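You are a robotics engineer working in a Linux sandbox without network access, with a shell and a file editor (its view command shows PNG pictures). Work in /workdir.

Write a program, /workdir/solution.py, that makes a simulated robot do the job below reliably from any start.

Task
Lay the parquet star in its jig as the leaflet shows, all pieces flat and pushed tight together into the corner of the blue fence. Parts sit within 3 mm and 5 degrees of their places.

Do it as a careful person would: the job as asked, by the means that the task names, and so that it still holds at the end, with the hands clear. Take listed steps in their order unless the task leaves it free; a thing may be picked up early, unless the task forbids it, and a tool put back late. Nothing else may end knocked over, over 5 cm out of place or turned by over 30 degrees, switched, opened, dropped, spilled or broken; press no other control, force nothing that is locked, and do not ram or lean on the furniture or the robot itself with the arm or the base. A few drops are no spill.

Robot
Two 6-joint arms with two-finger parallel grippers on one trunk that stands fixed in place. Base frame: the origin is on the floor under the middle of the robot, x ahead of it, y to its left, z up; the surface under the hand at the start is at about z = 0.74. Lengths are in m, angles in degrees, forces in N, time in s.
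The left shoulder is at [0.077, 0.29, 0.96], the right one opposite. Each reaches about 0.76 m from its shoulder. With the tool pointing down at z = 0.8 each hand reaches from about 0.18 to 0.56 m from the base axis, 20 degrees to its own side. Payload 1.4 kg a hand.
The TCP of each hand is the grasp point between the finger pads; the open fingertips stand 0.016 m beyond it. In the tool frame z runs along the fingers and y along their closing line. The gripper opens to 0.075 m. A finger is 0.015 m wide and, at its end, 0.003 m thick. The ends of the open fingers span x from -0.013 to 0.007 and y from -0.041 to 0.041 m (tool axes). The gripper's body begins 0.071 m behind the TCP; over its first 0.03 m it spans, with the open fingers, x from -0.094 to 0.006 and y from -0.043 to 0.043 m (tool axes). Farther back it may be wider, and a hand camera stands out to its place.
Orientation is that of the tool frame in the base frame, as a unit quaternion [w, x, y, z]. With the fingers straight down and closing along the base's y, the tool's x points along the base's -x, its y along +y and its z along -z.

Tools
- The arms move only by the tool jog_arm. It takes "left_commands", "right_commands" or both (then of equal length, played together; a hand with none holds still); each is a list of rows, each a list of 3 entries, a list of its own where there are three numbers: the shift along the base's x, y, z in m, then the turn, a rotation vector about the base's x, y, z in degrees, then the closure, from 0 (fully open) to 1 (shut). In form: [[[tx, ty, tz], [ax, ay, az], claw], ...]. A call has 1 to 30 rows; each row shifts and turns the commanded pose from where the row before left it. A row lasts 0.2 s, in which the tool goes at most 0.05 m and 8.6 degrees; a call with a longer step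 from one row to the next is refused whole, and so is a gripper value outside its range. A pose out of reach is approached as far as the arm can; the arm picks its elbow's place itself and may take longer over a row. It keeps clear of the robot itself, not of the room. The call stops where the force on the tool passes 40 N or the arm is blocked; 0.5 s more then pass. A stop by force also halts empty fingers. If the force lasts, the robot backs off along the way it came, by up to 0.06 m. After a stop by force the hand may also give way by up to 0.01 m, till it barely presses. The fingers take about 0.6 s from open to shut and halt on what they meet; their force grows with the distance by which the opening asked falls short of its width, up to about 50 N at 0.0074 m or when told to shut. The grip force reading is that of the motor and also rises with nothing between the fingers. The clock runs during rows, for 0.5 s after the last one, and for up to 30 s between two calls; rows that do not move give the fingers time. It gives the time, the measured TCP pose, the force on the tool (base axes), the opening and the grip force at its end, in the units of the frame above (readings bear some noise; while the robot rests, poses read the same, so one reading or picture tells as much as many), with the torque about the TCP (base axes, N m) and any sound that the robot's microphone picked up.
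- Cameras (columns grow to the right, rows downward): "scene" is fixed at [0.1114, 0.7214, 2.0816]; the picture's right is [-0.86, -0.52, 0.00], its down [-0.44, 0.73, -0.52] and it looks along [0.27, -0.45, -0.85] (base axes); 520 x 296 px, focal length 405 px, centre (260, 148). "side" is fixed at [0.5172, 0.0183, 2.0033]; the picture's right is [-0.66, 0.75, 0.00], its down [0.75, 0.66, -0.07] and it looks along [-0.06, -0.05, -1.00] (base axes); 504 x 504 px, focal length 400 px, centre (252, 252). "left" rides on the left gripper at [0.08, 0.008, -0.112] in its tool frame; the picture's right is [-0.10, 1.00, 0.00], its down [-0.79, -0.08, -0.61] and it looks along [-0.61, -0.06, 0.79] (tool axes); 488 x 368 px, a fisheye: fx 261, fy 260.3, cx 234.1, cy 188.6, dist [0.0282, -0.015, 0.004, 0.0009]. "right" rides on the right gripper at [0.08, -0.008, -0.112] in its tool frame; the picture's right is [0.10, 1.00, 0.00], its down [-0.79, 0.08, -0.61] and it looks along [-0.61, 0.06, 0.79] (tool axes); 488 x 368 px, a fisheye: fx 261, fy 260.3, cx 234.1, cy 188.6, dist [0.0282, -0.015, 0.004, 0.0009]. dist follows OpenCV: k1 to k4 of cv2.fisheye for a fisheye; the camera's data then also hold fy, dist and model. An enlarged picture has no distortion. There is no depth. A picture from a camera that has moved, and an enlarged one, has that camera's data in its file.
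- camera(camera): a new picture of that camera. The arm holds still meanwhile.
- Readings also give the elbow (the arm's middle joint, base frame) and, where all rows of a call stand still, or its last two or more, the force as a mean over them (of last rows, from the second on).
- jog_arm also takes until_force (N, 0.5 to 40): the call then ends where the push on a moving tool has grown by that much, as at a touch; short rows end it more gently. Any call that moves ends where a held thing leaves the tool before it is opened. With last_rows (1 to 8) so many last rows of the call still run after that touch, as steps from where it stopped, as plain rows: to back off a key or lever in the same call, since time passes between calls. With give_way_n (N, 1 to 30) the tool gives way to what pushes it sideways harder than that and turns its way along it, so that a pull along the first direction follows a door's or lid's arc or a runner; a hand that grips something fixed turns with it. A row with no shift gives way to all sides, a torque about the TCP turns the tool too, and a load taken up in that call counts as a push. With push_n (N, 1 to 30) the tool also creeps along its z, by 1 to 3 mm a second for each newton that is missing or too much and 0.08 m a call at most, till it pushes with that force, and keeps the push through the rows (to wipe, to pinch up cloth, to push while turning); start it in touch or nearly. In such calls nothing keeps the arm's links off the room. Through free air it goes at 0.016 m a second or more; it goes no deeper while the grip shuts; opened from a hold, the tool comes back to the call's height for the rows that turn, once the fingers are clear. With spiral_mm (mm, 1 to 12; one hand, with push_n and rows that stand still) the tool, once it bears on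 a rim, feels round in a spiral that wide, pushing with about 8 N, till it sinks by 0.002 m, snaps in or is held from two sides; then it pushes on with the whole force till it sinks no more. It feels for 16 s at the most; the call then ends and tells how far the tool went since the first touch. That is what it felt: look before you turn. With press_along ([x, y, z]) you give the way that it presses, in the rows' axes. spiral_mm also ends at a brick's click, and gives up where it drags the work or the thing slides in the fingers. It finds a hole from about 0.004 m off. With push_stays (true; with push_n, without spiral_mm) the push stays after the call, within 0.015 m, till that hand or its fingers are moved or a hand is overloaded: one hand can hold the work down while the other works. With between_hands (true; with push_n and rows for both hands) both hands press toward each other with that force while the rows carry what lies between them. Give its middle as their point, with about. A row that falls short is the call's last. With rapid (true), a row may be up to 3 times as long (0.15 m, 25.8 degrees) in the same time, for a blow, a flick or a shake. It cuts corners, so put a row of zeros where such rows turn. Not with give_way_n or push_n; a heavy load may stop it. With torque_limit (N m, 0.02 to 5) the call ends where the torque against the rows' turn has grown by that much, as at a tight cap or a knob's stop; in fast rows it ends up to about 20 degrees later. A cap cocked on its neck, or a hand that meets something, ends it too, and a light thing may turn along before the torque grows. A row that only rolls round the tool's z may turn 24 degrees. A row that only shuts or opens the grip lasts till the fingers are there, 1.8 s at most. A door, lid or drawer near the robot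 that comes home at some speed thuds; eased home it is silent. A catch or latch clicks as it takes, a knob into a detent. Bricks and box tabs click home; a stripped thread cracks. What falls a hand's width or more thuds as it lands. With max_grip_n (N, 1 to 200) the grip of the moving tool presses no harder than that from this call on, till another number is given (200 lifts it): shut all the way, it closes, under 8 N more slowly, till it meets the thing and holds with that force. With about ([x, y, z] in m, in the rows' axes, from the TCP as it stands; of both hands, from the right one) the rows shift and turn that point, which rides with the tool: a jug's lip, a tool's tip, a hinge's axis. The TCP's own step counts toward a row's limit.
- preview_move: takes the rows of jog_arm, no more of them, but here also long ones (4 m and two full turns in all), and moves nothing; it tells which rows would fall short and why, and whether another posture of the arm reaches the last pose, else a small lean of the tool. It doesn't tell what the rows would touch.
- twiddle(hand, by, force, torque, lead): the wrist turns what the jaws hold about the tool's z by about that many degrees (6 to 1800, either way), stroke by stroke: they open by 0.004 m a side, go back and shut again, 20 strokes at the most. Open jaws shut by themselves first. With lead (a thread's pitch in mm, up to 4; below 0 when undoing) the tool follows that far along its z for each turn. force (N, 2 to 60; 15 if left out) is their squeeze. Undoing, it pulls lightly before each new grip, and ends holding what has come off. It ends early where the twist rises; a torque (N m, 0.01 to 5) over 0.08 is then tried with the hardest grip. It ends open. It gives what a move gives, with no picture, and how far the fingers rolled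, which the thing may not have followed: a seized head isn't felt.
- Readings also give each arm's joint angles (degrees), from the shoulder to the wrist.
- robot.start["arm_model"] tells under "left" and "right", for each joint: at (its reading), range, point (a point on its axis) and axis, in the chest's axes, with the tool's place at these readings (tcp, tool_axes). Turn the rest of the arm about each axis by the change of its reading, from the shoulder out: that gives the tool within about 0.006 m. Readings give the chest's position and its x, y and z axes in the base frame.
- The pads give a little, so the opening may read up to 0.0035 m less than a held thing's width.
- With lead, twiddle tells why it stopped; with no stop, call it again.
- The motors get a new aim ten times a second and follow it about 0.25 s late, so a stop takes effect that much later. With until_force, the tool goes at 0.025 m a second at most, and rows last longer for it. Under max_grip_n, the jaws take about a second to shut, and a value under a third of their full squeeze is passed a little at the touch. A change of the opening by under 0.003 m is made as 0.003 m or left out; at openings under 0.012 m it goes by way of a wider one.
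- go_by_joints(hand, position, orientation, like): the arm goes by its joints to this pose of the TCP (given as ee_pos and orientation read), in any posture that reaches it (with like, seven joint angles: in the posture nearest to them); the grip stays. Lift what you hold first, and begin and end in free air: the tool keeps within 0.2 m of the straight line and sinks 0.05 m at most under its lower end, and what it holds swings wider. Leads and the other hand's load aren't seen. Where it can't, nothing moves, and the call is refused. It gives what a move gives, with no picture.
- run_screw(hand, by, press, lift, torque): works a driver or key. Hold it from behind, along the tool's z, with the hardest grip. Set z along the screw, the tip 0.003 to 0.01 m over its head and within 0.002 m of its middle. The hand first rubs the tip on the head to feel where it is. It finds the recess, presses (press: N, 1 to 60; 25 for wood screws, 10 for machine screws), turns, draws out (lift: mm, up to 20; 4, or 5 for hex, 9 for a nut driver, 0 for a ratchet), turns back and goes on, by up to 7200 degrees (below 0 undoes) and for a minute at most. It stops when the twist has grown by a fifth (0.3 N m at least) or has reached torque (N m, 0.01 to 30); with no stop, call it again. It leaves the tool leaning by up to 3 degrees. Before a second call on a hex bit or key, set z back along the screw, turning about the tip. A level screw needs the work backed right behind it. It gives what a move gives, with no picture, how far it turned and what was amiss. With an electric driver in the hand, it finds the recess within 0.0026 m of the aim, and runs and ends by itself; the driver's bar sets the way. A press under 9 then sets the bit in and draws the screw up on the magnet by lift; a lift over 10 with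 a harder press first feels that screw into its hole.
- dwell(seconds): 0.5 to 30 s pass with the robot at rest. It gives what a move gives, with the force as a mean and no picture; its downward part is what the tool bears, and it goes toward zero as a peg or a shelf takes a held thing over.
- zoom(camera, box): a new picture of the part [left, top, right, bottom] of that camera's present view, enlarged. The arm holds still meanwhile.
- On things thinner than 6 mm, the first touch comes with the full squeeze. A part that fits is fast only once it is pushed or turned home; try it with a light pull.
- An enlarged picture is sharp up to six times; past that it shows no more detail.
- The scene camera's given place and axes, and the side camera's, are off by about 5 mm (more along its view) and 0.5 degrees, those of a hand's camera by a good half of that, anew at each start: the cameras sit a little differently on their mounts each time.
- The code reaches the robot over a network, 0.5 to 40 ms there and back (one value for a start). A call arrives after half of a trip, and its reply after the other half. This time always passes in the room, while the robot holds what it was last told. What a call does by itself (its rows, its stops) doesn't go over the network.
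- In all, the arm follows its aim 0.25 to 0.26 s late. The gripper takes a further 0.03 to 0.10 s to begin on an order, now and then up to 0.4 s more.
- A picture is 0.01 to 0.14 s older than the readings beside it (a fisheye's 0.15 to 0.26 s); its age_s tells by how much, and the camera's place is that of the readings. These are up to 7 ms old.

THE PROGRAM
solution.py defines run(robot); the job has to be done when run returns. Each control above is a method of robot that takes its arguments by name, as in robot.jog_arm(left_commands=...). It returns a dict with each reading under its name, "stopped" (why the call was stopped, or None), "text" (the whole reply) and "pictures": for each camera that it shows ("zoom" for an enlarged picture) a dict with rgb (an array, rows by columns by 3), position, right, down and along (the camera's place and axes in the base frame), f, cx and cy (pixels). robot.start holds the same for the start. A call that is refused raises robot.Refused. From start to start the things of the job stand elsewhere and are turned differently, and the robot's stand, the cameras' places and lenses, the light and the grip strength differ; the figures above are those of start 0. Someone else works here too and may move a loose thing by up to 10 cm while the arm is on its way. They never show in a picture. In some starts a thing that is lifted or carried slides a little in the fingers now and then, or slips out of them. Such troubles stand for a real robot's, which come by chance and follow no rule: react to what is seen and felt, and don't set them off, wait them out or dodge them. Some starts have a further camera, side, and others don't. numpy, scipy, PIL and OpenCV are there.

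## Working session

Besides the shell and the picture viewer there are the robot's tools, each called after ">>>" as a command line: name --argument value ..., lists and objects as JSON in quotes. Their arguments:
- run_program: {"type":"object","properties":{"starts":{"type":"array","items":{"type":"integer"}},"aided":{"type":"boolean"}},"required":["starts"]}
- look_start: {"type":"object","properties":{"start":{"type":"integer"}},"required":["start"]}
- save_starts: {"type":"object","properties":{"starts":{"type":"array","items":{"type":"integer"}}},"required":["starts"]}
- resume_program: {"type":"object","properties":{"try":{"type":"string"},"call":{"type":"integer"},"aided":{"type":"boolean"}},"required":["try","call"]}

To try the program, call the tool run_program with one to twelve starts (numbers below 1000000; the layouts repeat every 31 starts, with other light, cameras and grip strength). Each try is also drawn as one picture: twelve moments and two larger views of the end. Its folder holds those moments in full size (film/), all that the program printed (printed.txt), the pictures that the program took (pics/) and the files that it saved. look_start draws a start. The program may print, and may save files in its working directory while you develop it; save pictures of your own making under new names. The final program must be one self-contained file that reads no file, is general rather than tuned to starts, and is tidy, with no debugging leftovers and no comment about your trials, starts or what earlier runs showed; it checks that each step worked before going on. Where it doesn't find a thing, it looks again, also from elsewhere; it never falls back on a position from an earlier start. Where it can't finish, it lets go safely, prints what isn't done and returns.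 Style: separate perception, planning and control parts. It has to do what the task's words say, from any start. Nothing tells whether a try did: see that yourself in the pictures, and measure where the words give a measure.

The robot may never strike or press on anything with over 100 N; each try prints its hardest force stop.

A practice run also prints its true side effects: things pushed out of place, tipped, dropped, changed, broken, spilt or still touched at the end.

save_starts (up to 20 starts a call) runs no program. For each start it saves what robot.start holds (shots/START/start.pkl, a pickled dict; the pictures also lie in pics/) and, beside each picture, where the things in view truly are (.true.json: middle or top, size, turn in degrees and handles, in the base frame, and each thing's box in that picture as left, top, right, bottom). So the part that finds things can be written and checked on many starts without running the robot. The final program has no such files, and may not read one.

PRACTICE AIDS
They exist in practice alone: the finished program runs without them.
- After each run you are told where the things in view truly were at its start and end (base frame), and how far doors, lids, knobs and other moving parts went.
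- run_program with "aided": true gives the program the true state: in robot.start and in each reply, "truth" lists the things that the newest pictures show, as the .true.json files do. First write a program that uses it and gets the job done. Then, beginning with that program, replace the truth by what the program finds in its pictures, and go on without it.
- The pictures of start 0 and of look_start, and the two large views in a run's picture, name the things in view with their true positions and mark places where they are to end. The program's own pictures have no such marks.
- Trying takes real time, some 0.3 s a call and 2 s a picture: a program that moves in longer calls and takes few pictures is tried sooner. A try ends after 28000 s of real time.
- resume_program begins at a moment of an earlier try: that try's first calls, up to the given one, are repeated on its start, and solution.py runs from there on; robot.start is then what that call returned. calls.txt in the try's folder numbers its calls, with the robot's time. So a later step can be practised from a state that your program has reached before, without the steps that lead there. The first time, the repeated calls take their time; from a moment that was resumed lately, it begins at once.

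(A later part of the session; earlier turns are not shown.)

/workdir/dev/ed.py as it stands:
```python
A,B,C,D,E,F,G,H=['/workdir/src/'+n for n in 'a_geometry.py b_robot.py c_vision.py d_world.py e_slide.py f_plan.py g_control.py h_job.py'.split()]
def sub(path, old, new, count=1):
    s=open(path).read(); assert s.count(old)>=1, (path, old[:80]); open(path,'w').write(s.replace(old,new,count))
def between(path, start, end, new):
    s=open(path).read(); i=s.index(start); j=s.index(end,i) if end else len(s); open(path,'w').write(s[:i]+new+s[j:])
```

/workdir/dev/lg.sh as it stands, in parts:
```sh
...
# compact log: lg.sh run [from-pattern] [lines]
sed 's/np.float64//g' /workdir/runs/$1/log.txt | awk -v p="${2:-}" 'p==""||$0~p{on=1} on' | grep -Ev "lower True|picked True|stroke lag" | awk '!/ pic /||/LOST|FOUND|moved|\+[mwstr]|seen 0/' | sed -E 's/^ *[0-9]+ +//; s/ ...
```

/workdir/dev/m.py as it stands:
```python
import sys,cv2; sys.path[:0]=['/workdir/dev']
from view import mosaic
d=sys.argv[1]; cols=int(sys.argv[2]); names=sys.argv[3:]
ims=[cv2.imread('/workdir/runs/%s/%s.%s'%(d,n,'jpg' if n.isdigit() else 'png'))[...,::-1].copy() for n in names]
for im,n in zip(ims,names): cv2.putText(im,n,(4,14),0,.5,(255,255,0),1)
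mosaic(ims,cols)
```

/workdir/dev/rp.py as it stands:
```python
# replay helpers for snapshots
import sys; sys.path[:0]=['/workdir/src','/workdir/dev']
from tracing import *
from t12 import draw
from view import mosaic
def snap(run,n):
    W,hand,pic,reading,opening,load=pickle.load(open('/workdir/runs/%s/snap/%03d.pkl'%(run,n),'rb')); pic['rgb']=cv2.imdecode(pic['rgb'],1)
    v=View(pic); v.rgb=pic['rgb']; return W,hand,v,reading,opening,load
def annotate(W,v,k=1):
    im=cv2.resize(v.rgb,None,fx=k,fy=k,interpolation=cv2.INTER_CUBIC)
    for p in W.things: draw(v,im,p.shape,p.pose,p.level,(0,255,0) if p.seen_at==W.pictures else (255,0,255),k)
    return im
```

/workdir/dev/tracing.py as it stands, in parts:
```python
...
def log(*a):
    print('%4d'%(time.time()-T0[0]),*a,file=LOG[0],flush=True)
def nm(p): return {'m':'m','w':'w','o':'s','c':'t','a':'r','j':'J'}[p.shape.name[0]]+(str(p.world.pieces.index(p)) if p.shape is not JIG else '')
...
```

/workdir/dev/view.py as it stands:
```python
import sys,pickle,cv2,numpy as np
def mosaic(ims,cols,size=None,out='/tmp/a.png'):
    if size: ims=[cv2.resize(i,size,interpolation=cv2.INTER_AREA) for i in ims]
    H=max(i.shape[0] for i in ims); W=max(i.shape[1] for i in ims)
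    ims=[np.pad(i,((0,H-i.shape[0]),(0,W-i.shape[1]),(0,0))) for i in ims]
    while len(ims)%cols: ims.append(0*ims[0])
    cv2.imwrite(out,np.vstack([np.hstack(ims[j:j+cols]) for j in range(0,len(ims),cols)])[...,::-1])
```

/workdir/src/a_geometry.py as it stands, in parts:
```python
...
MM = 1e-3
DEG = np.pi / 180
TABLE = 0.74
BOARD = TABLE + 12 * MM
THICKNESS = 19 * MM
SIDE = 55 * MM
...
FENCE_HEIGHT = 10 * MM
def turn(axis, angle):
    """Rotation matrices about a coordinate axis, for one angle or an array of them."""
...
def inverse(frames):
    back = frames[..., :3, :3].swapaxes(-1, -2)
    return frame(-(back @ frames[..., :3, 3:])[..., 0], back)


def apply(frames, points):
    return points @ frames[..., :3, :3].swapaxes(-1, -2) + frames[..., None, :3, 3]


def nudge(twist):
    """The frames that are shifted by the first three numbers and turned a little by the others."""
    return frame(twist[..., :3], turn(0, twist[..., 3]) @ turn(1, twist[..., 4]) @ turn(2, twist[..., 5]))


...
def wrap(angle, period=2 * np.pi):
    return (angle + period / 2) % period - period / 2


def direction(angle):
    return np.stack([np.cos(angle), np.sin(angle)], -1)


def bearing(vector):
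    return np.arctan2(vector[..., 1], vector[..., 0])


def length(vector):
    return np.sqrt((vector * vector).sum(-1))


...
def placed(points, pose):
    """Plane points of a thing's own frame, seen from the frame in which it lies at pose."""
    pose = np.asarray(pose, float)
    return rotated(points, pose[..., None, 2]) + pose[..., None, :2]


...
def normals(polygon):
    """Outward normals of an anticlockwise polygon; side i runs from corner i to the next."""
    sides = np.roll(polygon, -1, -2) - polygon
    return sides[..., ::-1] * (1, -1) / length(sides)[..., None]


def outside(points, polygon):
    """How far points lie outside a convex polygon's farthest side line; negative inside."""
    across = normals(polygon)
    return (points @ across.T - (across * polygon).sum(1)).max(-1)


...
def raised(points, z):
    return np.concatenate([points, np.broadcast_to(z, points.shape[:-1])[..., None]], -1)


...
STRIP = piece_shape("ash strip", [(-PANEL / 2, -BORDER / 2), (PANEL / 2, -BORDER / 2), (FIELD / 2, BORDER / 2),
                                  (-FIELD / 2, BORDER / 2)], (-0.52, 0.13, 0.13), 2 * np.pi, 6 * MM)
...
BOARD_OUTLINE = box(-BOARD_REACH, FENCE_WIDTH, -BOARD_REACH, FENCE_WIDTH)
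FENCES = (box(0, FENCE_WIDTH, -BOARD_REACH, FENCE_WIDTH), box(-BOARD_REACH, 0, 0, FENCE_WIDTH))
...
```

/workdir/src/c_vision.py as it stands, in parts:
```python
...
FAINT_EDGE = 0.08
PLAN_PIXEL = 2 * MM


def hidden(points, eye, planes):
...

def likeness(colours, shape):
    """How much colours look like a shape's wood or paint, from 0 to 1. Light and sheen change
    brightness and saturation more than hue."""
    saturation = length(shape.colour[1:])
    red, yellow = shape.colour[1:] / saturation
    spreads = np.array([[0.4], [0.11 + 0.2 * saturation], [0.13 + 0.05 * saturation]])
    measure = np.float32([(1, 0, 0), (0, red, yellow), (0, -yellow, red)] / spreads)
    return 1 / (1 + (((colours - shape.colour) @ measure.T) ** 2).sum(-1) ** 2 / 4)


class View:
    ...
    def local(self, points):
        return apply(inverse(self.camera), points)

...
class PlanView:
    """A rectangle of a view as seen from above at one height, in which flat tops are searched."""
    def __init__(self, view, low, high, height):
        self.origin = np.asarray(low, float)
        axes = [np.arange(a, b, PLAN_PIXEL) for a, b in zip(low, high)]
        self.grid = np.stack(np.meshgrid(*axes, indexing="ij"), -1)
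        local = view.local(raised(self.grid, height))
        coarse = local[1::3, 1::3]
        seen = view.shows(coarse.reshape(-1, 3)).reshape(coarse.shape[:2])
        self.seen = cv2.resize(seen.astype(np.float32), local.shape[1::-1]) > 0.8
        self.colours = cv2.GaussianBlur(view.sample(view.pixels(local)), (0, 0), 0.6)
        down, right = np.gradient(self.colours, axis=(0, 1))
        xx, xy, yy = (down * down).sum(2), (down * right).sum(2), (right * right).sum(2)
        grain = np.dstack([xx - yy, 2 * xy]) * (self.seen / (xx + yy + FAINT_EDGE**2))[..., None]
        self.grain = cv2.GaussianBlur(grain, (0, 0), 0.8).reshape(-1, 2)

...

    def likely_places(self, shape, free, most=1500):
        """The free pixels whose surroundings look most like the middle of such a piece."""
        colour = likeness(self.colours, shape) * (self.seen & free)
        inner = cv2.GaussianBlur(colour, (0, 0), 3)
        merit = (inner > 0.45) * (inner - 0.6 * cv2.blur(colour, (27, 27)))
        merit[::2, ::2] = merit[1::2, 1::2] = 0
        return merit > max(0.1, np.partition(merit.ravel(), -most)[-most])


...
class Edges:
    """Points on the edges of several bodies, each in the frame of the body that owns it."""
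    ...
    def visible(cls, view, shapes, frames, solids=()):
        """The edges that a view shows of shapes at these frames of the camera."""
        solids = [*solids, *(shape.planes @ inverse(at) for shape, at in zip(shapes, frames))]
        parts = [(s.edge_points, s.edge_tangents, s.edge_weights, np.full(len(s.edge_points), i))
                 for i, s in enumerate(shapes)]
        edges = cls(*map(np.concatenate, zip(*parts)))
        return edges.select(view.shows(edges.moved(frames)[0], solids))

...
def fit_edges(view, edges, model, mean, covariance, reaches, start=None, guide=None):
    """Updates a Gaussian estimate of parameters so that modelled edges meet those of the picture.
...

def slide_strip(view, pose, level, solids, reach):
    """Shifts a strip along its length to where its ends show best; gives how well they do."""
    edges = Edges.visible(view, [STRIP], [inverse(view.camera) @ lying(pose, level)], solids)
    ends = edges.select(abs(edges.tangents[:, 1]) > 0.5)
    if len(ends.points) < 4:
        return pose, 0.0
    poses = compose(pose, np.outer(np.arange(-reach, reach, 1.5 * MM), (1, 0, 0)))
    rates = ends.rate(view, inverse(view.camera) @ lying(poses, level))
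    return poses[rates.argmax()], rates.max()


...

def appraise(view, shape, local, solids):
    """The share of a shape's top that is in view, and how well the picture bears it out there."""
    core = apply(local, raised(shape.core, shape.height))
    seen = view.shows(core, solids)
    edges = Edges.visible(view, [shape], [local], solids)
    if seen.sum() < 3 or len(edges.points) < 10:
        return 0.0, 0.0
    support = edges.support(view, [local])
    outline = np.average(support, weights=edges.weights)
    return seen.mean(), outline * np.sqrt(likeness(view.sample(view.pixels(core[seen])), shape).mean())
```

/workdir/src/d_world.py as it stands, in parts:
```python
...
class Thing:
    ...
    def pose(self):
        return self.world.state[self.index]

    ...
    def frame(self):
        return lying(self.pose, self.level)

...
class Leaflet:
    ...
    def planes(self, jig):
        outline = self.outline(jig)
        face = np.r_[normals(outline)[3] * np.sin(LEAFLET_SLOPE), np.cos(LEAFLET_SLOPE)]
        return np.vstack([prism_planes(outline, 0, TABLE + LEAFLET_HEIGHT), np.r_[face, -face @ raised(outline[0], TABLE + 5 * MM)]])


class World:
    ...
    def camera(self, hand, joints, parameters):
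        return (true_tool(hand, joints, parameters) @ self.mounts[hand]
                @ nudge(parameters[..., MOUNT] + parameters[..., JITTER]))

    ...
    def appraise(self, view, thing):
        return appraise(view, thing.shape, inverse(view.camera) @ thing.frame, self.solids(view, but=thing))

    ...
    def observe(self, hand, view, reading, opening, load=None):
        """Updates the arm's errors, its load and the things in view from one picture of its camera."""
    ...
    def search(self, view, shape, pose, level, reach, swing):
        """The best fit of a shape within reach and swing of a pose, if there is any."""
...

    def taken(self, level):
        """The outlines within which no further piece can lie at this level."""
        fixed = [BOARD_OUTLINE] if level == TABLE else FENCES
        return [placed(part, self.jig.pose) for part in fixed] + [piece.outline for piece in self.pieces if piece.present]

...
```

```bash
cd /workdir; p(){ echo "## $1"; sed -n "$2" runs/034_start$1/log.txt | sed -E 's/np.float64//g; s/  +/ /g; s/([0-9]\.[0-9])[0-9]/\1/g' | cut -c1-160; }; p 102 '46,58p'; p 102 '160,186p'; p 104 '15,26p'; p 106 '276,292p'; p 110 '61,70p;243,247p;364,374p'
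```

```text
## 102
 201 ===== B
 209 pic 35 l tip [-1.2 -2.1 1.1] seen 4 0.8 
 209 CARRY left r3 (544,204,-93) (544,203,746 h87 t12 r0) open 46 -> (-145,-26,-180) final cost 2.4
 211 lower False [ 0.0 0.5 13.7] F [-0.3 0.8 18.5]
 211 picked False 45.7
 215 pic 36 l tip [-0.8 -1.9 -0.2] seen 4 0.8 r3 moved 84
 215 carried False off [172.2 293.4 ] 88.2
 215 fetch ['r2', 'r3', 'r10']
 225 pic 37 r tip [-0.7 -0.6 0.8] seen 2 0.9 
 227 PUSH right r10 (583,-424,-96) (618,-419,748 h-3 t25 r0) open 56 by [-36. 0.] gain 7.3 expect (559,-425,-93)
 229 lower True [-0.8 1.0 0.6 ] F [-1.1 -0.4 0.8]
 231 stroke lag [ 2.1 0.5 -0.7] F [ 5.7 -0.2 -1.4]
 235 pic 38 r tip [ 0.0 -0.0 0.0] seen 1 0.8 
## 102
 537 lower True [ 2.4 -0.2 2.2] F [0.1 0.5 1.5]
 539 stroke lag [ 1.5 0.1 -0.5] F [ 2.5 -3.3 -1.4]
 543 pic 71 l tip [-0.5 -1.0 0.4] seen 8 0.8 J0.7 w15 moved 8
 547 pic 72 l tip [-0.5 -0.2 -0.8] seen 10 0.8 J0.8 w15 moved 57
 547 pushed (397,-62,123) miss [-46.7 2.0] 66.4 | T1(-0.2,-1.8,-0.8) T2(3.0,-0.4,1.0) D1(-0.8,-0.2,-2.7) D2(-53.7,4.2,57.3)
 562 pic 73 r tip [ 0.5 -0.2 -0.2] seen 11 0.8 J0.9 
 563 PUSH right w15 (397,-64,120) (348,-41,759 h40 t-11 r0) open 0 by [ 31. -18.] gain 11.1 expect (412,-72,109)
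 566 lower True [-1.6 0.3 -0.4] F [-2.6 -2.3 1.2]
 568 stroke lag [-4.4 3.1 0.7] F [-4. -1. 1.]
 572 pic 74 r tip [-0.6 0.2 -0.3] seen 12 0.8 J0.9 t1 moved 5 w15 moved 5
 572 pushed (411,-77,111) miss [-1.3 -5.1] 1.8 | T1(-0.3,-1.9,-0.7) T2(3.8,-0.5,0.1) D1(-0.0,-1.2,-1.1) D2(-38.9,-11.2,45.2)
 573 PUSH right w15 (411,-77,111) (388,-98,758 h132 t9 r0) open 0 by [13. 15.] gain 1.3 expect (412,-75,109)
 577 lower True [-2.9 0.9 -0.9] F [-2.5 -1.2 1.6]
 579 stroke lag [-8.2 -5.1 0.0] F [-3.9 -2.7 1.7]
 584 pic 75 r tip [1.0 0.2 0.5] seen 9 0.8 J0.7 
 584 pushed (412,-75,110) miss [-0.0 0.1 ] 0.5 | T1(-0.3,-2.1,-0.9) T2(4.6,0.1,0.0) D1(0.2,-1.0,-0.5) D2(-37.9,-9.2,44.2)
 590 pic 76 r tip [-1.1 1.8 -0.5] seen 11 0.8 J0.9 
 599 pic 77 r tip [-0.5 0.2 0.1 ] seen 8 0.8 J0.9 
 599 ANEW D2 T1(-0.4,-2.0,-0.9) T2(4.6,-0.2,0.0) D1(0.1,-1.3,-0.7) D2(-38.1,-9.9,44.4)
 599 CARRY right w15 (412,-75,110) (412,-76,758 h87 t12 r0) open 55 -> (-150,-122,67) final cost 5.0
 603 lower True [-2.8 2.3 -0.8] F [-3.5 -1.9 1.3]
 604 picked True 37.5
 608 pic 78 r tip [-0.5 -0.4 0.2] seen 7 0.8 held 0.8 [-2.3 0.1 0.4] -0.0
 611 lower True [-3.1 4.3 0.9] F [-0.1 -0.5 2.1]
 614 pic 79 r tip [ 1.8 -1.2 -0.0] seen 12 0.8 J0.9 
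 614 carried True off [-2.9 3.4] 0.5
 616 PUSH right w15 (398,-110,66) (351,-149,759 h0 t-9 r0) open 36 by [61. 52.] gain 62.5 expect (450,-70,67)
## 104
 79 ===== A
 85 pic 15 r tip [ 1.0 -0.7 1.5] seen 4 0.7 
 85 CARRY right r13 (557,-362,-91) (557,-364,748 h-91 t35 r0) open 46 -> (-29,-130,90) final cost 1.9
 88 lower False [-0.9 -2.8 12.8] F [-0.4 2.8 14.8]
 88 picked False 45.8
 94 pic 16 r tip [-0.2 2.3 -0.4] seen 4 0.7 r13 moved 31
 94 carried False off [ 25.5 -266.0] 179.9
 94 CARRY right r13 (583,-346,-92) (583,-347,747 h-92 t24 r0) open 46 -> (-38,-133,90) final cost 3.2
 99 lower True [-1.8 0.3 -1.2] F [3.9 1. 0.1]
 100 picked True 26.9
 109 pic 17 r tip [ 0.5 -4.0 -1.9] seen 2 0.7 J0.7 held 0.7 [-0.1 0.0 1.3] -0.3
 111 lower True [-0.1 -2.2 0.8] F [ 1.3 0. -0.7]
## 106
 805 pic 93 r tip [-1.7 0.8 -1.4] seen 2 0.7 
 805 CARRY right s17 (709,-280,26) (713,-278,749 h26 t45 r0) open 73 -> (-202,-196,90) final cost 3.0
 807 lower True [0.3 0.9 2.1] F [-2. 1. 2.4]
 808 picked True 53.4
 810 STOPPED stopped in row 20 (right hand): the held thing left the tool; the commanded pose is now the measured one
 815 pic 94 r tip [2.0 0.4 1. ] seen 13 0.9 s17 moved 44
 815 carried False off [ 81.9 -33.7] -16.5
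 815 CARRY right s17 (466,-59,73) (461,-73,758 h73 t12 r0) open 70 -> (-199,-196,90) final cost 1.8
 817 lower True [ 0.4 -0.8 1.4] F [-0.3 0.1 2. ]
 817 picked True 53.4
 819 STOPPED stopped in row 10 (right hand): the held thing left the tool; the commanded pose is now the measured one
 824 pic 95 r tip [-0.3 -0.0 0.1] seen 14 0.9 
 824 carried False off [ 2.4 -0.1] -6.8
 831 PUSH right s17 (390,-25,83) (364,-61,760 h40 t28 r0) open 0 by [27. 27.] gain 10.5 expect (398,-15,90)
 833 lower True [-0.9 -0.4 0.0] F [ 0.4 -0.2 1.7]
 834 stroke lag [ -9.1 -12.9 -1.6] F [-5.2 -6.5 9.1]
 840 pic 96 r tip [ 0.4 0.1 -0.8] seen 14 0.9 J0.9 
## 110
 241 ===== S1
 245 pic 36 l tip [-0.3 -0.1 -0.0] seen 4 0.8 J0.8 
 245 CARRY left s0 (507,346,77) (506,346,746 h-13 t12 r0) open 73 -> (-64,-70,90) final cost 1.4
 248 lower True [-0.9 2.0 2.4] F [-0.2 -0.5 2.1]
 250 picked False 72.9
 254 pic 37 l tip [-0.1 1.2 -0.2 ] seen 3 0.9 s0 moved 69
 254 carried False off [ 15.2 187.7] -12.9
 261 pic 38 l tip [-1.2 -1.3 -0.1] seen 6 0.8 J0.7 
 261 CARRY left s6 (434,244,-1) (434,245,746 h-91 t12 r0) open 73 -> (-64,-70,90) final cost 1.5
 264 lower True [-0.6 1.9 2.1] F [-0.1 0. 2.3]
 750 pic 91 r tip [ 0.2 -0.2 0.3] seen 14 0.8 J0.6 
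 750 pushed (430,72,158) miss [-0.9 -0.0] 0.7 | 
 750 ===== D5
 756 pic 92 r tip [ 0.7 2.2 -1.1] seen 6 0.8 LOST t18 0.8
 756 CARRY right m16 (358,-287,171) (357,-287,746 h-31 t12 r0) open 57 -> (-117,-177,-68) final cost 1.6
1083 pic 131 r tip [-1.3 1.5 0.0] seen 15 0.8 
1083 carried True off [1.1 1.3] 1.3
1090 pic 132 l tip [ 1.5 1.5 -0.5] seen 14 0.9 
1090 CARRY left t18 (288,-27,-53) (292,-23,746 h-53 t12 r0) open 57 -> (-225,-121,-90) final cost 2.3
1092 lower True [-2.7 1.9 1.5] F [-0.7 0.2 1.6]
1092 picked False 56.6
1095 pic 133 l tip [-0.0 -0.1 0.6] seen 14 0.9 t18 moved 49
1095 carried False off [ -66.9 -121.4] 5.5
1095 fetch ['t18']
1101 PUSH left t18 (306,-70,-84) (325,-98,746 h-39 t6 r0) open 0 by [-33. 22.] gain 8.9 expect (283,-51,-96)
1102 lower True [-2.1 2.7 2.0] F [-0.4 -0.7 1.6]
```

```bash
cd /workdir/dev; cat > e3.py <<'E'
from ed import *
sub(C,'''        self.origin = np.asarray(low, float)
''','''        self.origin, self.height, self.eye = np.asarray(low, float), height, view.camera[:3, 3]
''')
sub(C,'''    def likely_places(self, shape, free, most=1500):''','''    def shadow(self, points):
        """Where points at any height show in the plan, in pixels."""
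        share = (self.eye[2] - self.height) / (self.eye[2] - points[..., 2:])
        return (self.eye[:2] + share * (points[..., :2] - self.eye[:2]) - self.origin) / PLAN_PIXEL

    def read(self, values, pixels):
        rows, columns = (np.clip(np.rint(pixels[..., i]).astype(int), 0, self.seen.shape[i] - 1) for i in (0, 1))
        return values.reshape(self.seen.size, -1)[rows * self.seen.shape[1] + columns]

    def rate_tilted(self, shape, frames, colour):
        """How well a piece fits at each of these frames, which need not lie flat."""
        points, tangents = shape.edge_points[::2], shape.edge_tangents[::2]
        on_face = abs(points @ shape.planes[0, :, :3].T + shape.planes[0, :, 3]) < 0.01 * MM
        facing = inverse(frames) @ np.r_[self.eye, 1] @ shape.planes[0].T > 0
        weights = (facing @ on_face.T) * shape.edge_weights[::2]
        pixels, ahead = (self.shadow(apply(frames, points + step * tangents)) for step in (0, MM))
        edges = -(self.read(self.grain, pixels) * direction(2 * bearing(ahead - pixels))).sum(-1)
        inner = self.shadow(apply(frames, raised(shape.core, shape.height / 2)))
        return (edges * weights).sum(1) / weights.sum(1) + 0.6 * self.read(colour, inner).mean((1, 2))

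    def likely_places(self, shape, free, most=1500):''')
sub(C,'''def slide_strip(''','''def refine_frame(view, shape, rough, solids):
    """Fits a piece that may lean or stand to the picture's edges near a rough frame."""
    def model(state):
        return (inverse(view.camera) @ frame(rough[:3, 3]) @ nudge(state) @ frame(rotation=rough[:3, :3]))[..., None, :, :]

    edges = Edges.visible(view, [shape], model(np.zeros(6)), solids)
    if len(edges.points) < 12:
        return rough
    spread = np.array([4 * MM, 4 * MM, 1.5 * MM, 2 * DEG, 2 * DEG, 5 * DEG])
    return view.camera @ model(fit_edges(view, edges, model, np.zeros(6), np.diag(spread**2), (5, 4, 3))[0])[0]


def stances(shape):
    """The frames in which a piece rests over the origin: flat, and standing on each kind of side."""
    sides = length(np.roll(shape.outline, -1, 0) - shape.outline)
    kinds = np.unique(np.rint(sides / MM), return_index=True)[1]
    return [frame()] + [frame((0, THICKNESS / 2, normal @ corner), turn(0, np.pi / 2) @ turn(2, -np.pi / 2 - bearing(normal)))
                        for normal, corner, side in zip(*(part[kinds] for part in (normals(shape.outline), shape.outline, sides)))
                        if side > 0.9 * SIDE]


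def resting_frames(shape, stance, poses, ground):
    """The frames in which a piece comes to rest at these poses; ground(points) gives heights."""
    foot = apply(stance, shape.edge_points)
    foot = foot[foot[:, 2] < MM, :2]
    foot = (foot * (1 - 3 * MM / length(foot))[:, None])[::2]
    leans = np.array([(0, 0)] + [lean * DEG * direction(way * DEG) for lean in (3, 6, 10, 15, 21, 28) for way in range(0, 360, 30)])
    heights = ground(placed(foot, poses)).astype(np.float32)
    lifts = np.array([(heights - np.float32(foot @ np.sin(lean))).max(1) for lean in leans])
    lean = leans[lifts.argmin(0)]
    return frame(raised(poses[:, :2], lifts.min(0)), turn(2, poses[:, 2]) @ turn(1, -lean[:, 0]) @ turn(0, lean[:, 1])) @ stance


def lies_flat(at):
    return abs(at[..., 2, 2]) > np.cos(2 * DEG) and min(abs(at[2, 3] - TABLE), abs(at[2, 3] - BOARD)) < 2 * MM


def slide_strip(''')
sub(D,'''    def taken(self, level):''','''    def prisms(self, but=None):
        """The outlines and the heights of the tops of all that lies on the table."""
        return ([(placed(BOARD_OUTLINE, self.jig.pose), BOARD)]
                + [(placed(fence, self.jig.pose), BOARD + FENCE_HEIGHT) for fence in FENCES]
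                + [(piece.outline, piece.level + THICKNESS) for piece in self.pieces if piece.present and piece is not but])

    def stray_fits(self, view, piece, centre, reach):
        """The frames, however it has come to rest, at which a piece fits a view best, with their scores."""
        shape, margin = piece.shape, reach + piece.shape.radius + 0.03
        plan = PlanView(view, centre - margin, centre + margin, BOARD + THICKNESS / 2)
        heights = np.max([np.where(outside(plan.grid, outline) < 0, top, TABLE) for outline, top in self.prisms(but=piece)], 0)
        colour = likeness(plan.colours, shape, SHADE) * plan.seen
        for other in self.pieces:
            if other.present and other is not piece and other.seen_at == self.pictures:
                outline = plan.origin + PLAN_PIXEL * plan.shadow(raised(other.outline, other.level + THICKNESS))
                colour[outside(plan.grid, outline) < 0] *= 0.3
        merit = plan.read(cv2.GaussianBlur(colour, (0, 0), 3), plan.shadow(raised(plan.grid, heights + 12 * MM)))[..., 0]
        merit[::2] = merit[:, ::2] = merit[length(plan.grid - centre) > reach] = 0
        places = plan.grid[merit > max(0.4, np.partition(merit.ravel(), -300)[-300])]
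        yaws = np.arange(0, 2 * np.pi, min(8 * DEG, 6 * MM / shape.radius))
        poses = np.c_[np.repeat(places, len(yaws), 0), np.tile(yaws, len(places))]
        fits, solids = [], self.solids(view, but=piece)
        for stance in stances(shape) if len(places) else ():
            frames = resting_frames(shape, stance, poses, lambda points: plan.read(heights, (points - plan.origin) / PLAN_PIXEL)[..., 0])
            scores = plan.rate_tilted(shape, frames, np.where(plan.seen, colour, 0.4))
            for _ in range(5):
                best = scores.argmax()
                at = refine_frame(view, shape, frames[best], solids)
                share, score = appraise(view, shape, inverse(view.camera) @ at, solids, SHADE)
                fits.append((score * (share > 0.6), lies_flat(frames[best]), at, scores[best]))
                scores[(length(poses[:, :2] - poses[best, :2]) < 7 * MM) & (abs(wrap(poses[:, 2] - poses[best, 2])) < 20 * DEG)] = -1
        return sorted(fits, key=lambda fit: -fit[0])

    def taken(self, level):''')
sub(C,'''def likeness(colours, shape):''','''def likeness(colours, shape, shade=0.0):''')
sub(C,'''    return 1 / (1 + (((colours - shape.colour) @ measure.T) ** 2).sum(-1) ** 2 / 4)''','''    off = colours - shape.colour
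    off[..., 0] -= np.clip(off[..., 0], -shade, 0)
    return 1 / (1 + ((off @ measure.T) ** 2).sum(-1) ** 2 / 4)''')
sub(C,"def appraise(view, shape, local, solids):","def appraise(view, shape, local, solids, shade=0.0):")
sub(C,"view.pixels(core[seen])), shape).mean())","view.pixels(core[seen])), shape, shade).mean())")
sub(C,"PLAN_PIXEL = 2 * MM\n","PLAN_PIXEL = 2 * MM\nSHADE = 0.35\n")
E
python e3.py; cat > s1.py <<'E'
from rp import *
def drawf(v,im,shape,at,col,k):
    e=Edges.visible(v,[shape],[inverse(v.camera)@at]); P=(v.pixels(v.local(apply(at,e.points)))+.5)*k-.5
    for p in P: cv2.circle(im,tuple(np.int32(p*16)),16,col,-1,cv2.LINE_AA,4)
def desc(f): 
    at=f[2]; return '%.2f/%.2f%s z%.0f n%.2f'%(f[0],f[3],'F' if f[1] else '',(at[2,3]-TABLE)*1e3,at[2,2])
def case(run,n,idx,reach=.09,k=2):
    W,hand,v,reading,opening,load=snap(run,n); W.observe(hand,v,reading,opening,load); p=W.pieces[idx]
    t=time.time(); fits=W.stray_fits(v,p,p.pose[:2],reach); t=time.time()-t
    flat=[f for f in fits if f[1]]
    print(run,n,nm(p),'t%.1f'%t,'own %.2f'%W.appraise(v,p)[1],' | '.join(map(desc,fits[:3])),'|| flat',desc(flat[0]) if flat else '')
    im=cv2.resize(v.rgb,None,fx=k,fy=k,interpolation=cv2.INTER_CUBIC)
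    if fits: drawf(v,im,p.shape,fits[0][2],(0,255,0),k)
    c=np.int32(v.pixels(v.local((fits[0][2] if fits else p.frame)[None,:3,3]))[0]*k); im=np.pad(im,((400,400),(400,400),(0,0))); c+=400
    w=380 if p.shape is STRIP else 190
    return im[c[1]-110:c[1]+110,c[0]-w:c[0]+w]
if __name__=='__main__':
    a=[case('034_start112',n,19) for n in (134,135,136,137,138,139,140,141)]
    b=[case('034_start118',n,10) for n in (142,143,144,145,271,272)]
    cv2.imwrite('/tmp/a.png',np.vstack([np.hstack(a[:4]),np.hstack(a[4:]),np.hstack(b[:2]),np.hstack(b[2:4]),np.hstack(b[4:])])[...,::-1])
E
python s1.py
```

```text
034_start112 134 t19 t0.4 own 0.81 0.94/1.31F z-2 n1.00 | 0.94/1.10F z-2 n1.00 | 0.58/1.10F z-0 n1.00 || flat 0.94/1.31F z-2 n1.00
034_start112 135 t19 t0.3 own 0.07 0.88/1.10 z12 n0.00 | 0.71/1.11 z11 n-0.00 | 0.59/1.16 z11 n0.87 || flat 0.46/1.02F z-0 n1.00
034_start112 136 t19 t0.3 own 0.62 0.86/1.16 z12 n-0.01 | 0.67/1.11F z-0 n1.00 | 0.67/0.94F z0 n1.00 || flat 0.67/1.11F z-0 n1.00
034_start112 137 t19 t0.3 own 0.24 0.85/1.14 z12 n0.00 | 0.64/1.14 z12 n-0.00 | 0.62/1.02 z10 n0.91 || flat 0.49/0.97F z-0 n1.00
034_start112 138 t19 t0.3 own 0.51 0.85/1.15 z12 n0.00 | 0.69/1.19 z12 n-0.00 | 0.66/1.09 z11 n0.87 || flat 0.52/0.99F z0 n1.00
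034_start112 139 t19 t0.3 own 0.55 0.73/1.09 z12 n0.00 | 0.63/1.11 z12 n-0.00 | 0.55/0.99F z0 n1.00 || flat 0.55/0.99F z0 n1.00
034_start112 140 t19 t0.3 own 0.30 0.80/1.03 z12 n0.02 | 0.66/1.04 z12 n-0.02 | 0.54/0.85 z19 n-0.01 || flat 0.45/0.99F z0 n1.00
034_start112 141 t19 t0.3 own 0.28 0.78/1.00 z12 n0.01 | 0.78/0.99 z12 n-0.01 | 0.52/0.85 z18 n-0.00 || flat 0.44/0.83F z-0 n1.00
034_start118 142 r10 t2.9 own 0.73 0.73/1.04F z0 n1.00 | 0.72/0.94F z-0 n1.00 | 0.55/0.94F z1 n1.00 || flat 0.73/1.04F z0 n1.00
034_start118 143 r10 t2.7 own 0.43 0.76/1.09 z13 n-0.01 | 0.76/1.01 z13 n-0.01 | 0.76/1.08 z13 n0.01 || flat 0.47/0.91F z-1 n1.00
034_start118 144 r10 t2.8 own 0.44 0.76/1.05 z14 n-0.01 | 0.76/1.03 z14 n0.01 | 0.76/0.96 z13 n-0.01 || flat 0.48/0.94F z0 n1.00
034_start118 145 r10 t3.0 own 0.43 0.64/0.95 z15 n-0.00 | 0.64/0.95 z15 n0.01 | 0.64/0.94 z15 n0.00 || flat 0.47/0.96F z1 n1.00
034_start118 271 r10 t2.8 own 0.41 0.78/1.13 z13 n-0.01 | 0.77/1.03 z13 n0.01 | 0.77/1.10 z13 n0.01 || flat 0.43/0.93F z-2 n1.00
034_start118 272 r10 t2.9 own 0.44 0.71/0.99 z13 n0.01 | 0.71/1.00 z13 n0.00 | 0.70/1.00 z13 n-0.00 || flat 0.45/0.94F z0 n1.00
```

View /tmp/a.png

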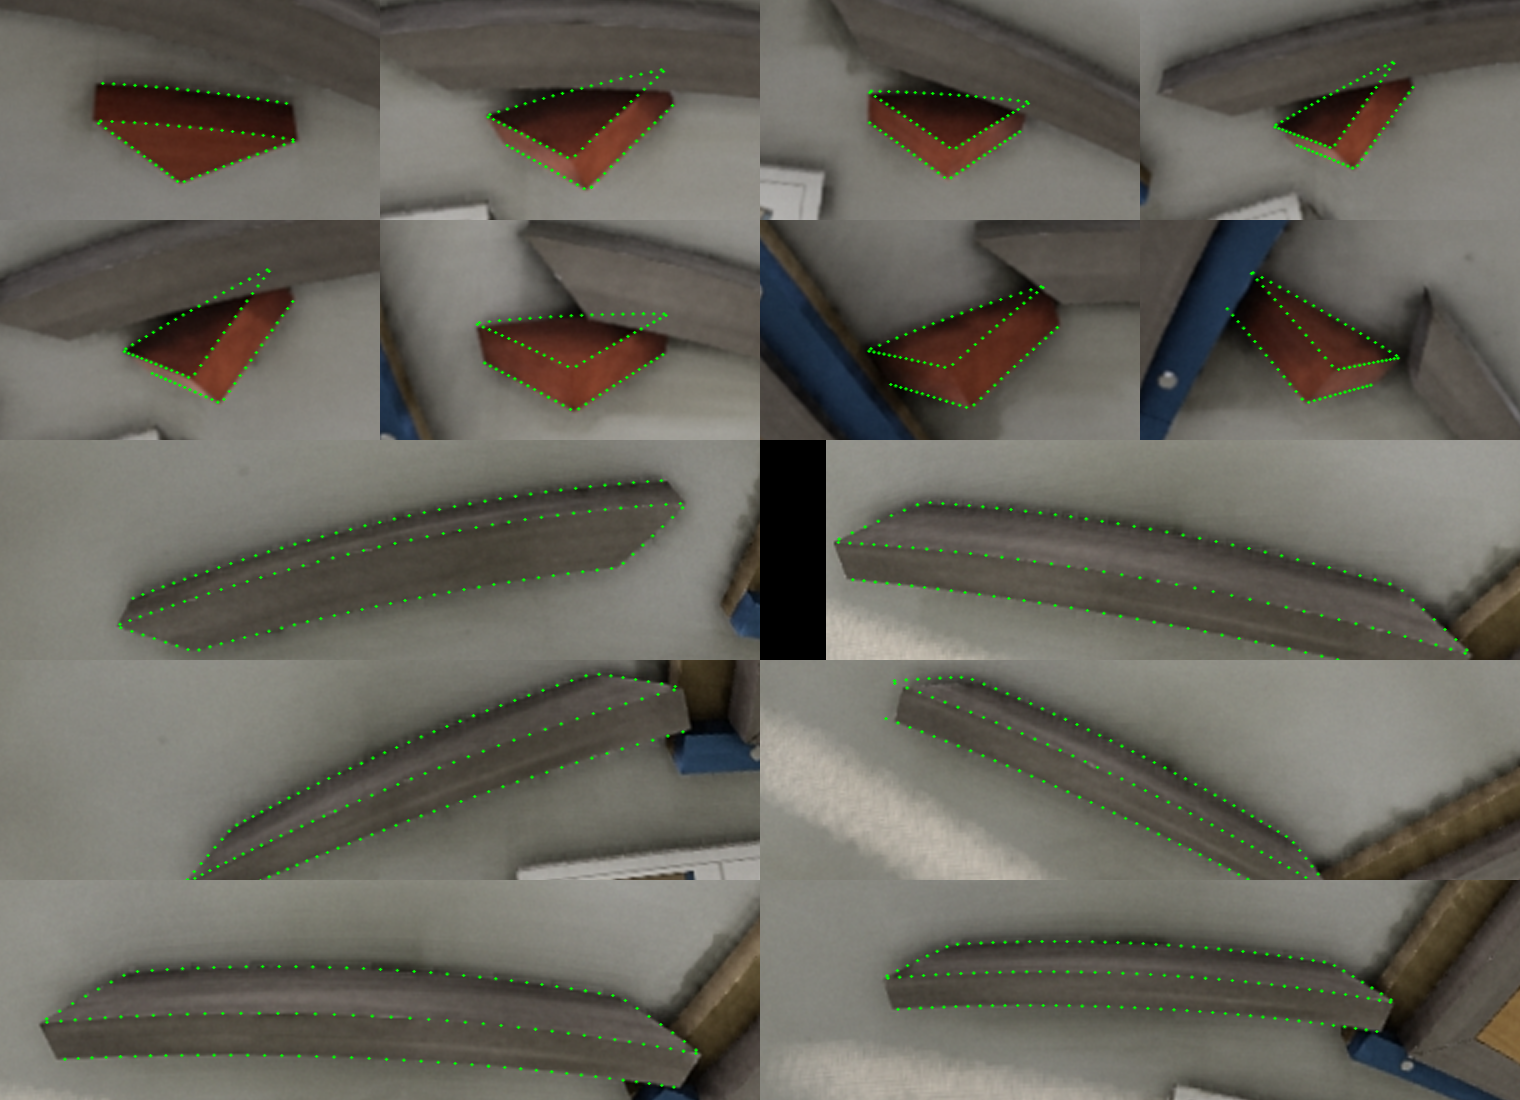

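```bash
cd /workdir/dev; cat > s2.py <<'E'
from rp import *
import glob,re
out=[]
for run in sys.argv[1:]:
    L=open('/workdir/runs/%s/log.txt'%run).read().split('\n'); todo=[]
    for i,l in enumerate(L):
        m=re.search(r'(CARRY|PUSH|DRAG) \w+ [mwstr](\d+)',l)
        if m:
            idx=int(m.group(2)); last=None
            for l2 in L[i+1:]:
                q=re.search(r' pic (\d+) ',l2)
                if q: last=int(q.group(1))
                if 'carried' in l2 or 'pushed' in l2: break
            if last: todo.append((last,idx))
    for n,idx in todo:
        W,hand,v,reading,opening,load=snap(run,n); W.observe(hand,v,reading,opening,load); p=W.pieces[idx]
        own=W.appraise(v,p)[1]
        if own>.85: continue
        fits=W.stray_fits(v,p,p.pose[:2],.05)
        fl=max([f[0] for f in fits if f[1]]+[0]); st=max([f for f in fits if not f[1]],key=lambda f:f[0],default=None)
        if st: print(run,n,nm(p),'lvl',int(p.level==BOARD),'own %.2f flat %.2f stray %.2f d %.2f z%.0f n%.2f'%(own,fl,st[0],st[0]-max(fl,own),(st[2][2,3]-TABLE)*1e3,st[2][2,2]),flush=True)
E
python s2.py 034_start102 034_start103 034_start104 034_start105 034_start106 > /tmp/neg1.txt 2>&1 &
python s2.py 034_start107 034_start109 034_start110 034_start111 034_start114 > /tmp/neg2.txt 2>&1; wait; cat /tmp/neg?.txt | wc -l; cat /tmp/neg?.txt | sort -k13 -g -r | head -25
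```

```text
286
034_start107 31 r2 lvl 1 own 0.41 flat 0.00 stray 0.65 d 0.24 z16 n0.85
034_start105 22 r4 lvl 1 own 0.36 flat 0.00 stray 0.53 d 0.18 z13 n0.06
034_start111 85 m0 lvl 1 own 0.84 flat 0.84 stray 0.90 d 0.06 z24 n0.90
034_start111 114 r3 lvl 1 own 0.78 flat 0.80 stray 0.85 d 0.05 z26 n0.99
034_start110 42 r14 lvl 1 own 0.60 flat 0.00 stray 0.64 d 0.04 z23 n0.94
034_start109 129 r5 lvl 1 own 0.68 flat 0.70 stray 0.73 d 0.04 z23 n0.99
034_start109 110 t14 lvl 1 own 0.75 flat 0.75 stray 0.78 d 0.04 z22 n0.94
034_start104 90 m6 lvl 1 own 0.66 flat 0.74 stray 0.78 d 0.04 z23 n0.98
034_start109 146 r5 lvl 1 own 0.70 flat 0.74 stray 0.77 d 0.03 z24 n1.00
034_start104 105 t8 lvl 1 own 0.69 flat 0.68 stray 0.72 d 0.03 z30 n-0.01
034_start105 33 r13 lvl 1 own 0.78 flat 0.37 stray 0.80 d 0.02 z24 n1.00
034_start107 112 w18 lvl 1 own 0.77 flat 0.65 stray 0.78 d 0.01 z23 n0.90
034_start111 25 r4 lvl 1 own 0.63 flat 0.45 stray 0.64 d 0.00 z26 n1.00
034_start111 122 r3 lvl 1 own 0.82 flat 0.84 stray 0.84 d 0.00 z15 n1.00
034_start102 56 t1 lvl 1 own 0.61 flat 0.77 stray 0.77 d 0.00 z25 n-0.02
034_start109 147 r5 lvl 1 own 0.79 flat 0.78 stray 0.77 d -0.02 z27 n0.95
034_start111 36 t5 lvl 1 own 0.70 flat 0.63 stray 0.66 d -0.04 z25 n-0.05
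034_start110 75 r14 lvl 1 own 0.61 flat 0.00 stray 0.57 d -0.04 z25 n0.94
034_start105 128 t6 lvl 1 own 0.67 flat 0.62 stray 0.63 d -0.04 z29 n0.90
034_start107 131 r10 lvl 1 own 0.81 flat 0.00 stray 0.76 d -0.05 z30 n0.91
034_start106 26 r15 lvl 1 own 0.71 flat 0.39 stray 0.66 d -0.05 z21 n0.98
034_start110 172 r2 lvl 1 own 0.65 flat 0.65 stray 0.59 d -0.06 z16 n1.00
034_start110 160 r2 lvl 1 own 0.68 flat 0.66 stray 0.61 d -0.06 z16 n1.00
034_start109 49 w17 lvl 1 own 0.77 flat 0.77 stray 0.72 d -0.06 z22 n0.97
034_start109 131 r5 lvl 1 own 0.81 flat 0.81 stray 0.75 d -0.06 z27 n0.95
```

```bash
cd /workdir; p(){ echo "## $1"; sed -n "$2" runs/034_start$1/log.txt | sed -E 's/np.float64//g; s/  +/ /g; s/([0-9]\.[0-9])[0-9]/\1/g' | cut -c1-160; }; p 107 '34,56p'; p 105 '26,41p'; python dev/m.py 034_start107 3 30 31 32 33 37 38
```

```text
## 107
 155 carried True off [2.1 2.1] 0.0
 166 pic 28 r tip [-0.0 -2.4 -0.2] seen 4 0.8 J0.8 
 166 PUSH right r2 (517,58,92) (497,-45,761 h46 t38 r0) open 0 by [31. 14.] gain 9.3 expect (527,65,92)
 169 lower True [0.9 0.1 2.3] F [-1.5 -0.7 2.3]
 170 stroke lag [ 1.1 -0.5 1.7] F [-4.4 -2. 1.4]
 175 pic 29 r tip [ 0.0 0.4 -0.0] seen 3 0.7 J0.9 r2 moved 38
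 179 pic 30 r tip [-1.1 1.5 1. ] seen 3 0.8 J0.8 r2 moved 6
 182 pic 31 r tip [-1.6 1.2 -1.0] seen 5 0.8 J0.9 r2 moved 7
 182 pushed (565,69,92) miss [38.8 4.1] 0.2 | A(39.0,0.8,0.1)
 185 pic 32 r tip [-0.1 0.3 0.9 ] seen 3 0.9 J0.9 
 190 pic 33 r tip [-0.5 0.2 -0.2] seen 2 0.9 J0.9 
 195 pic 34 r tip [ 1.0 -0.6 -0.7] seen 4 0.7 J0.8 
 202 pic 35 r tip [-1.7 3.3 0.7] seen 4 0.8 
 203 CARRY right r11 (524,-286,-90) (524,-288,748 h-90 t35 r0) open 46 -> (-29,-133,90) final cost 2.3
 207 lower True [-0.6 0.1 -0. ] F [-3.5 -0.7 2. ]
 208 picked True 27.0
 217 pic 36 r tip [ 5.8 -4.3 1.3] seen 3 0.7 J0.7 held 0.7 [-0.4 0.2 -3.6] 0.2
 219 lower True [ 0.0 -3.2 2.9] F [-5.3 -2.9 4.2]
 223 pic 37 r tip [-0.9 0.6 -0.9] seen 3 0.8 J0.9 
 223 carried True off [-0.7 -0.0] 0.3
 233 pic 38 l tip [ 0.3 -0.1 1.1] seen 5 0.8 J0.8 FOUND r2(472,32,92)
 234 PUSH left r11 (511,55,92) (503,-56,760 h-49 t29 r0) open 0 by [34. 20.] gain 13.8 expect (522,66,94)
 238 lower True [0.3 2.0 1.3] F [-0.1 -0.4 1.9]
## 105
 116 stroke lag [-7.2 -1.1 -1.9] F [-6.7 1.9 2.3]
 122 pic 18 l tip [-0.8 -0.7 -0.5] seen 5 0.7 J0.7 
 122 pushed (571,57,91) miss [-0.1 -3.0] 0.0 | A(0.1,-4.8,0.0)
 131 pic 19 r tip [ 2.4 -3.3 -1.6] seen 6 0.8 J0.8 
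 132 PUSH right r4 (571,58,91) (553,-48,761 h50 t33 r0) open 21 by [ 6. 21.] gain 3.8 expect (571,63,91)
 135 lower True [-0.4 -0. 0.1] F [-2.1 -0.1 1.3]
 136 stroke lag [1.5 1.2 1.1] F [-1.6 -1. 0.8]
 141 pic 20 r tip [-0.2 -0.1 -0.3] seen 4 0.8 J0.8 r4 moved 11
 145 pic 21 r tip [ 0.1 -0.1 -0.1] seen 7 0.8 J0.8 
 148 pic 22 r tip [-1.4 2.2 -0.3 ] seen 3 0.7 J0.8 r4 moved 24
 148 pushed (603,70,91) miss [32.1 7.0] -0.0 | A(32.6,5.2,-0.1)
 153 pic 23 r tip [ 1.0 -1.8 -1.1] seen 3 0.8 J0.8 
 158 pic 24 r tip [-0.4 2.2 -0.5 ] seen 4 0.8 J0.9 
 162 pic 25 r tip [0.8 0.4 0.6] seen 4 0.8 J0.8 FOUND r4(492,57,91)
 172 pic 26 l tip [ 0.7 1.6 -0.1] seen 8 0.7 J0.8 
 172 PUSH left r4 (492,59,92) (467,72,760 h2 t23 r0) open 75 by [80. 7.] gain 71.7 expect (566,65,92)
```

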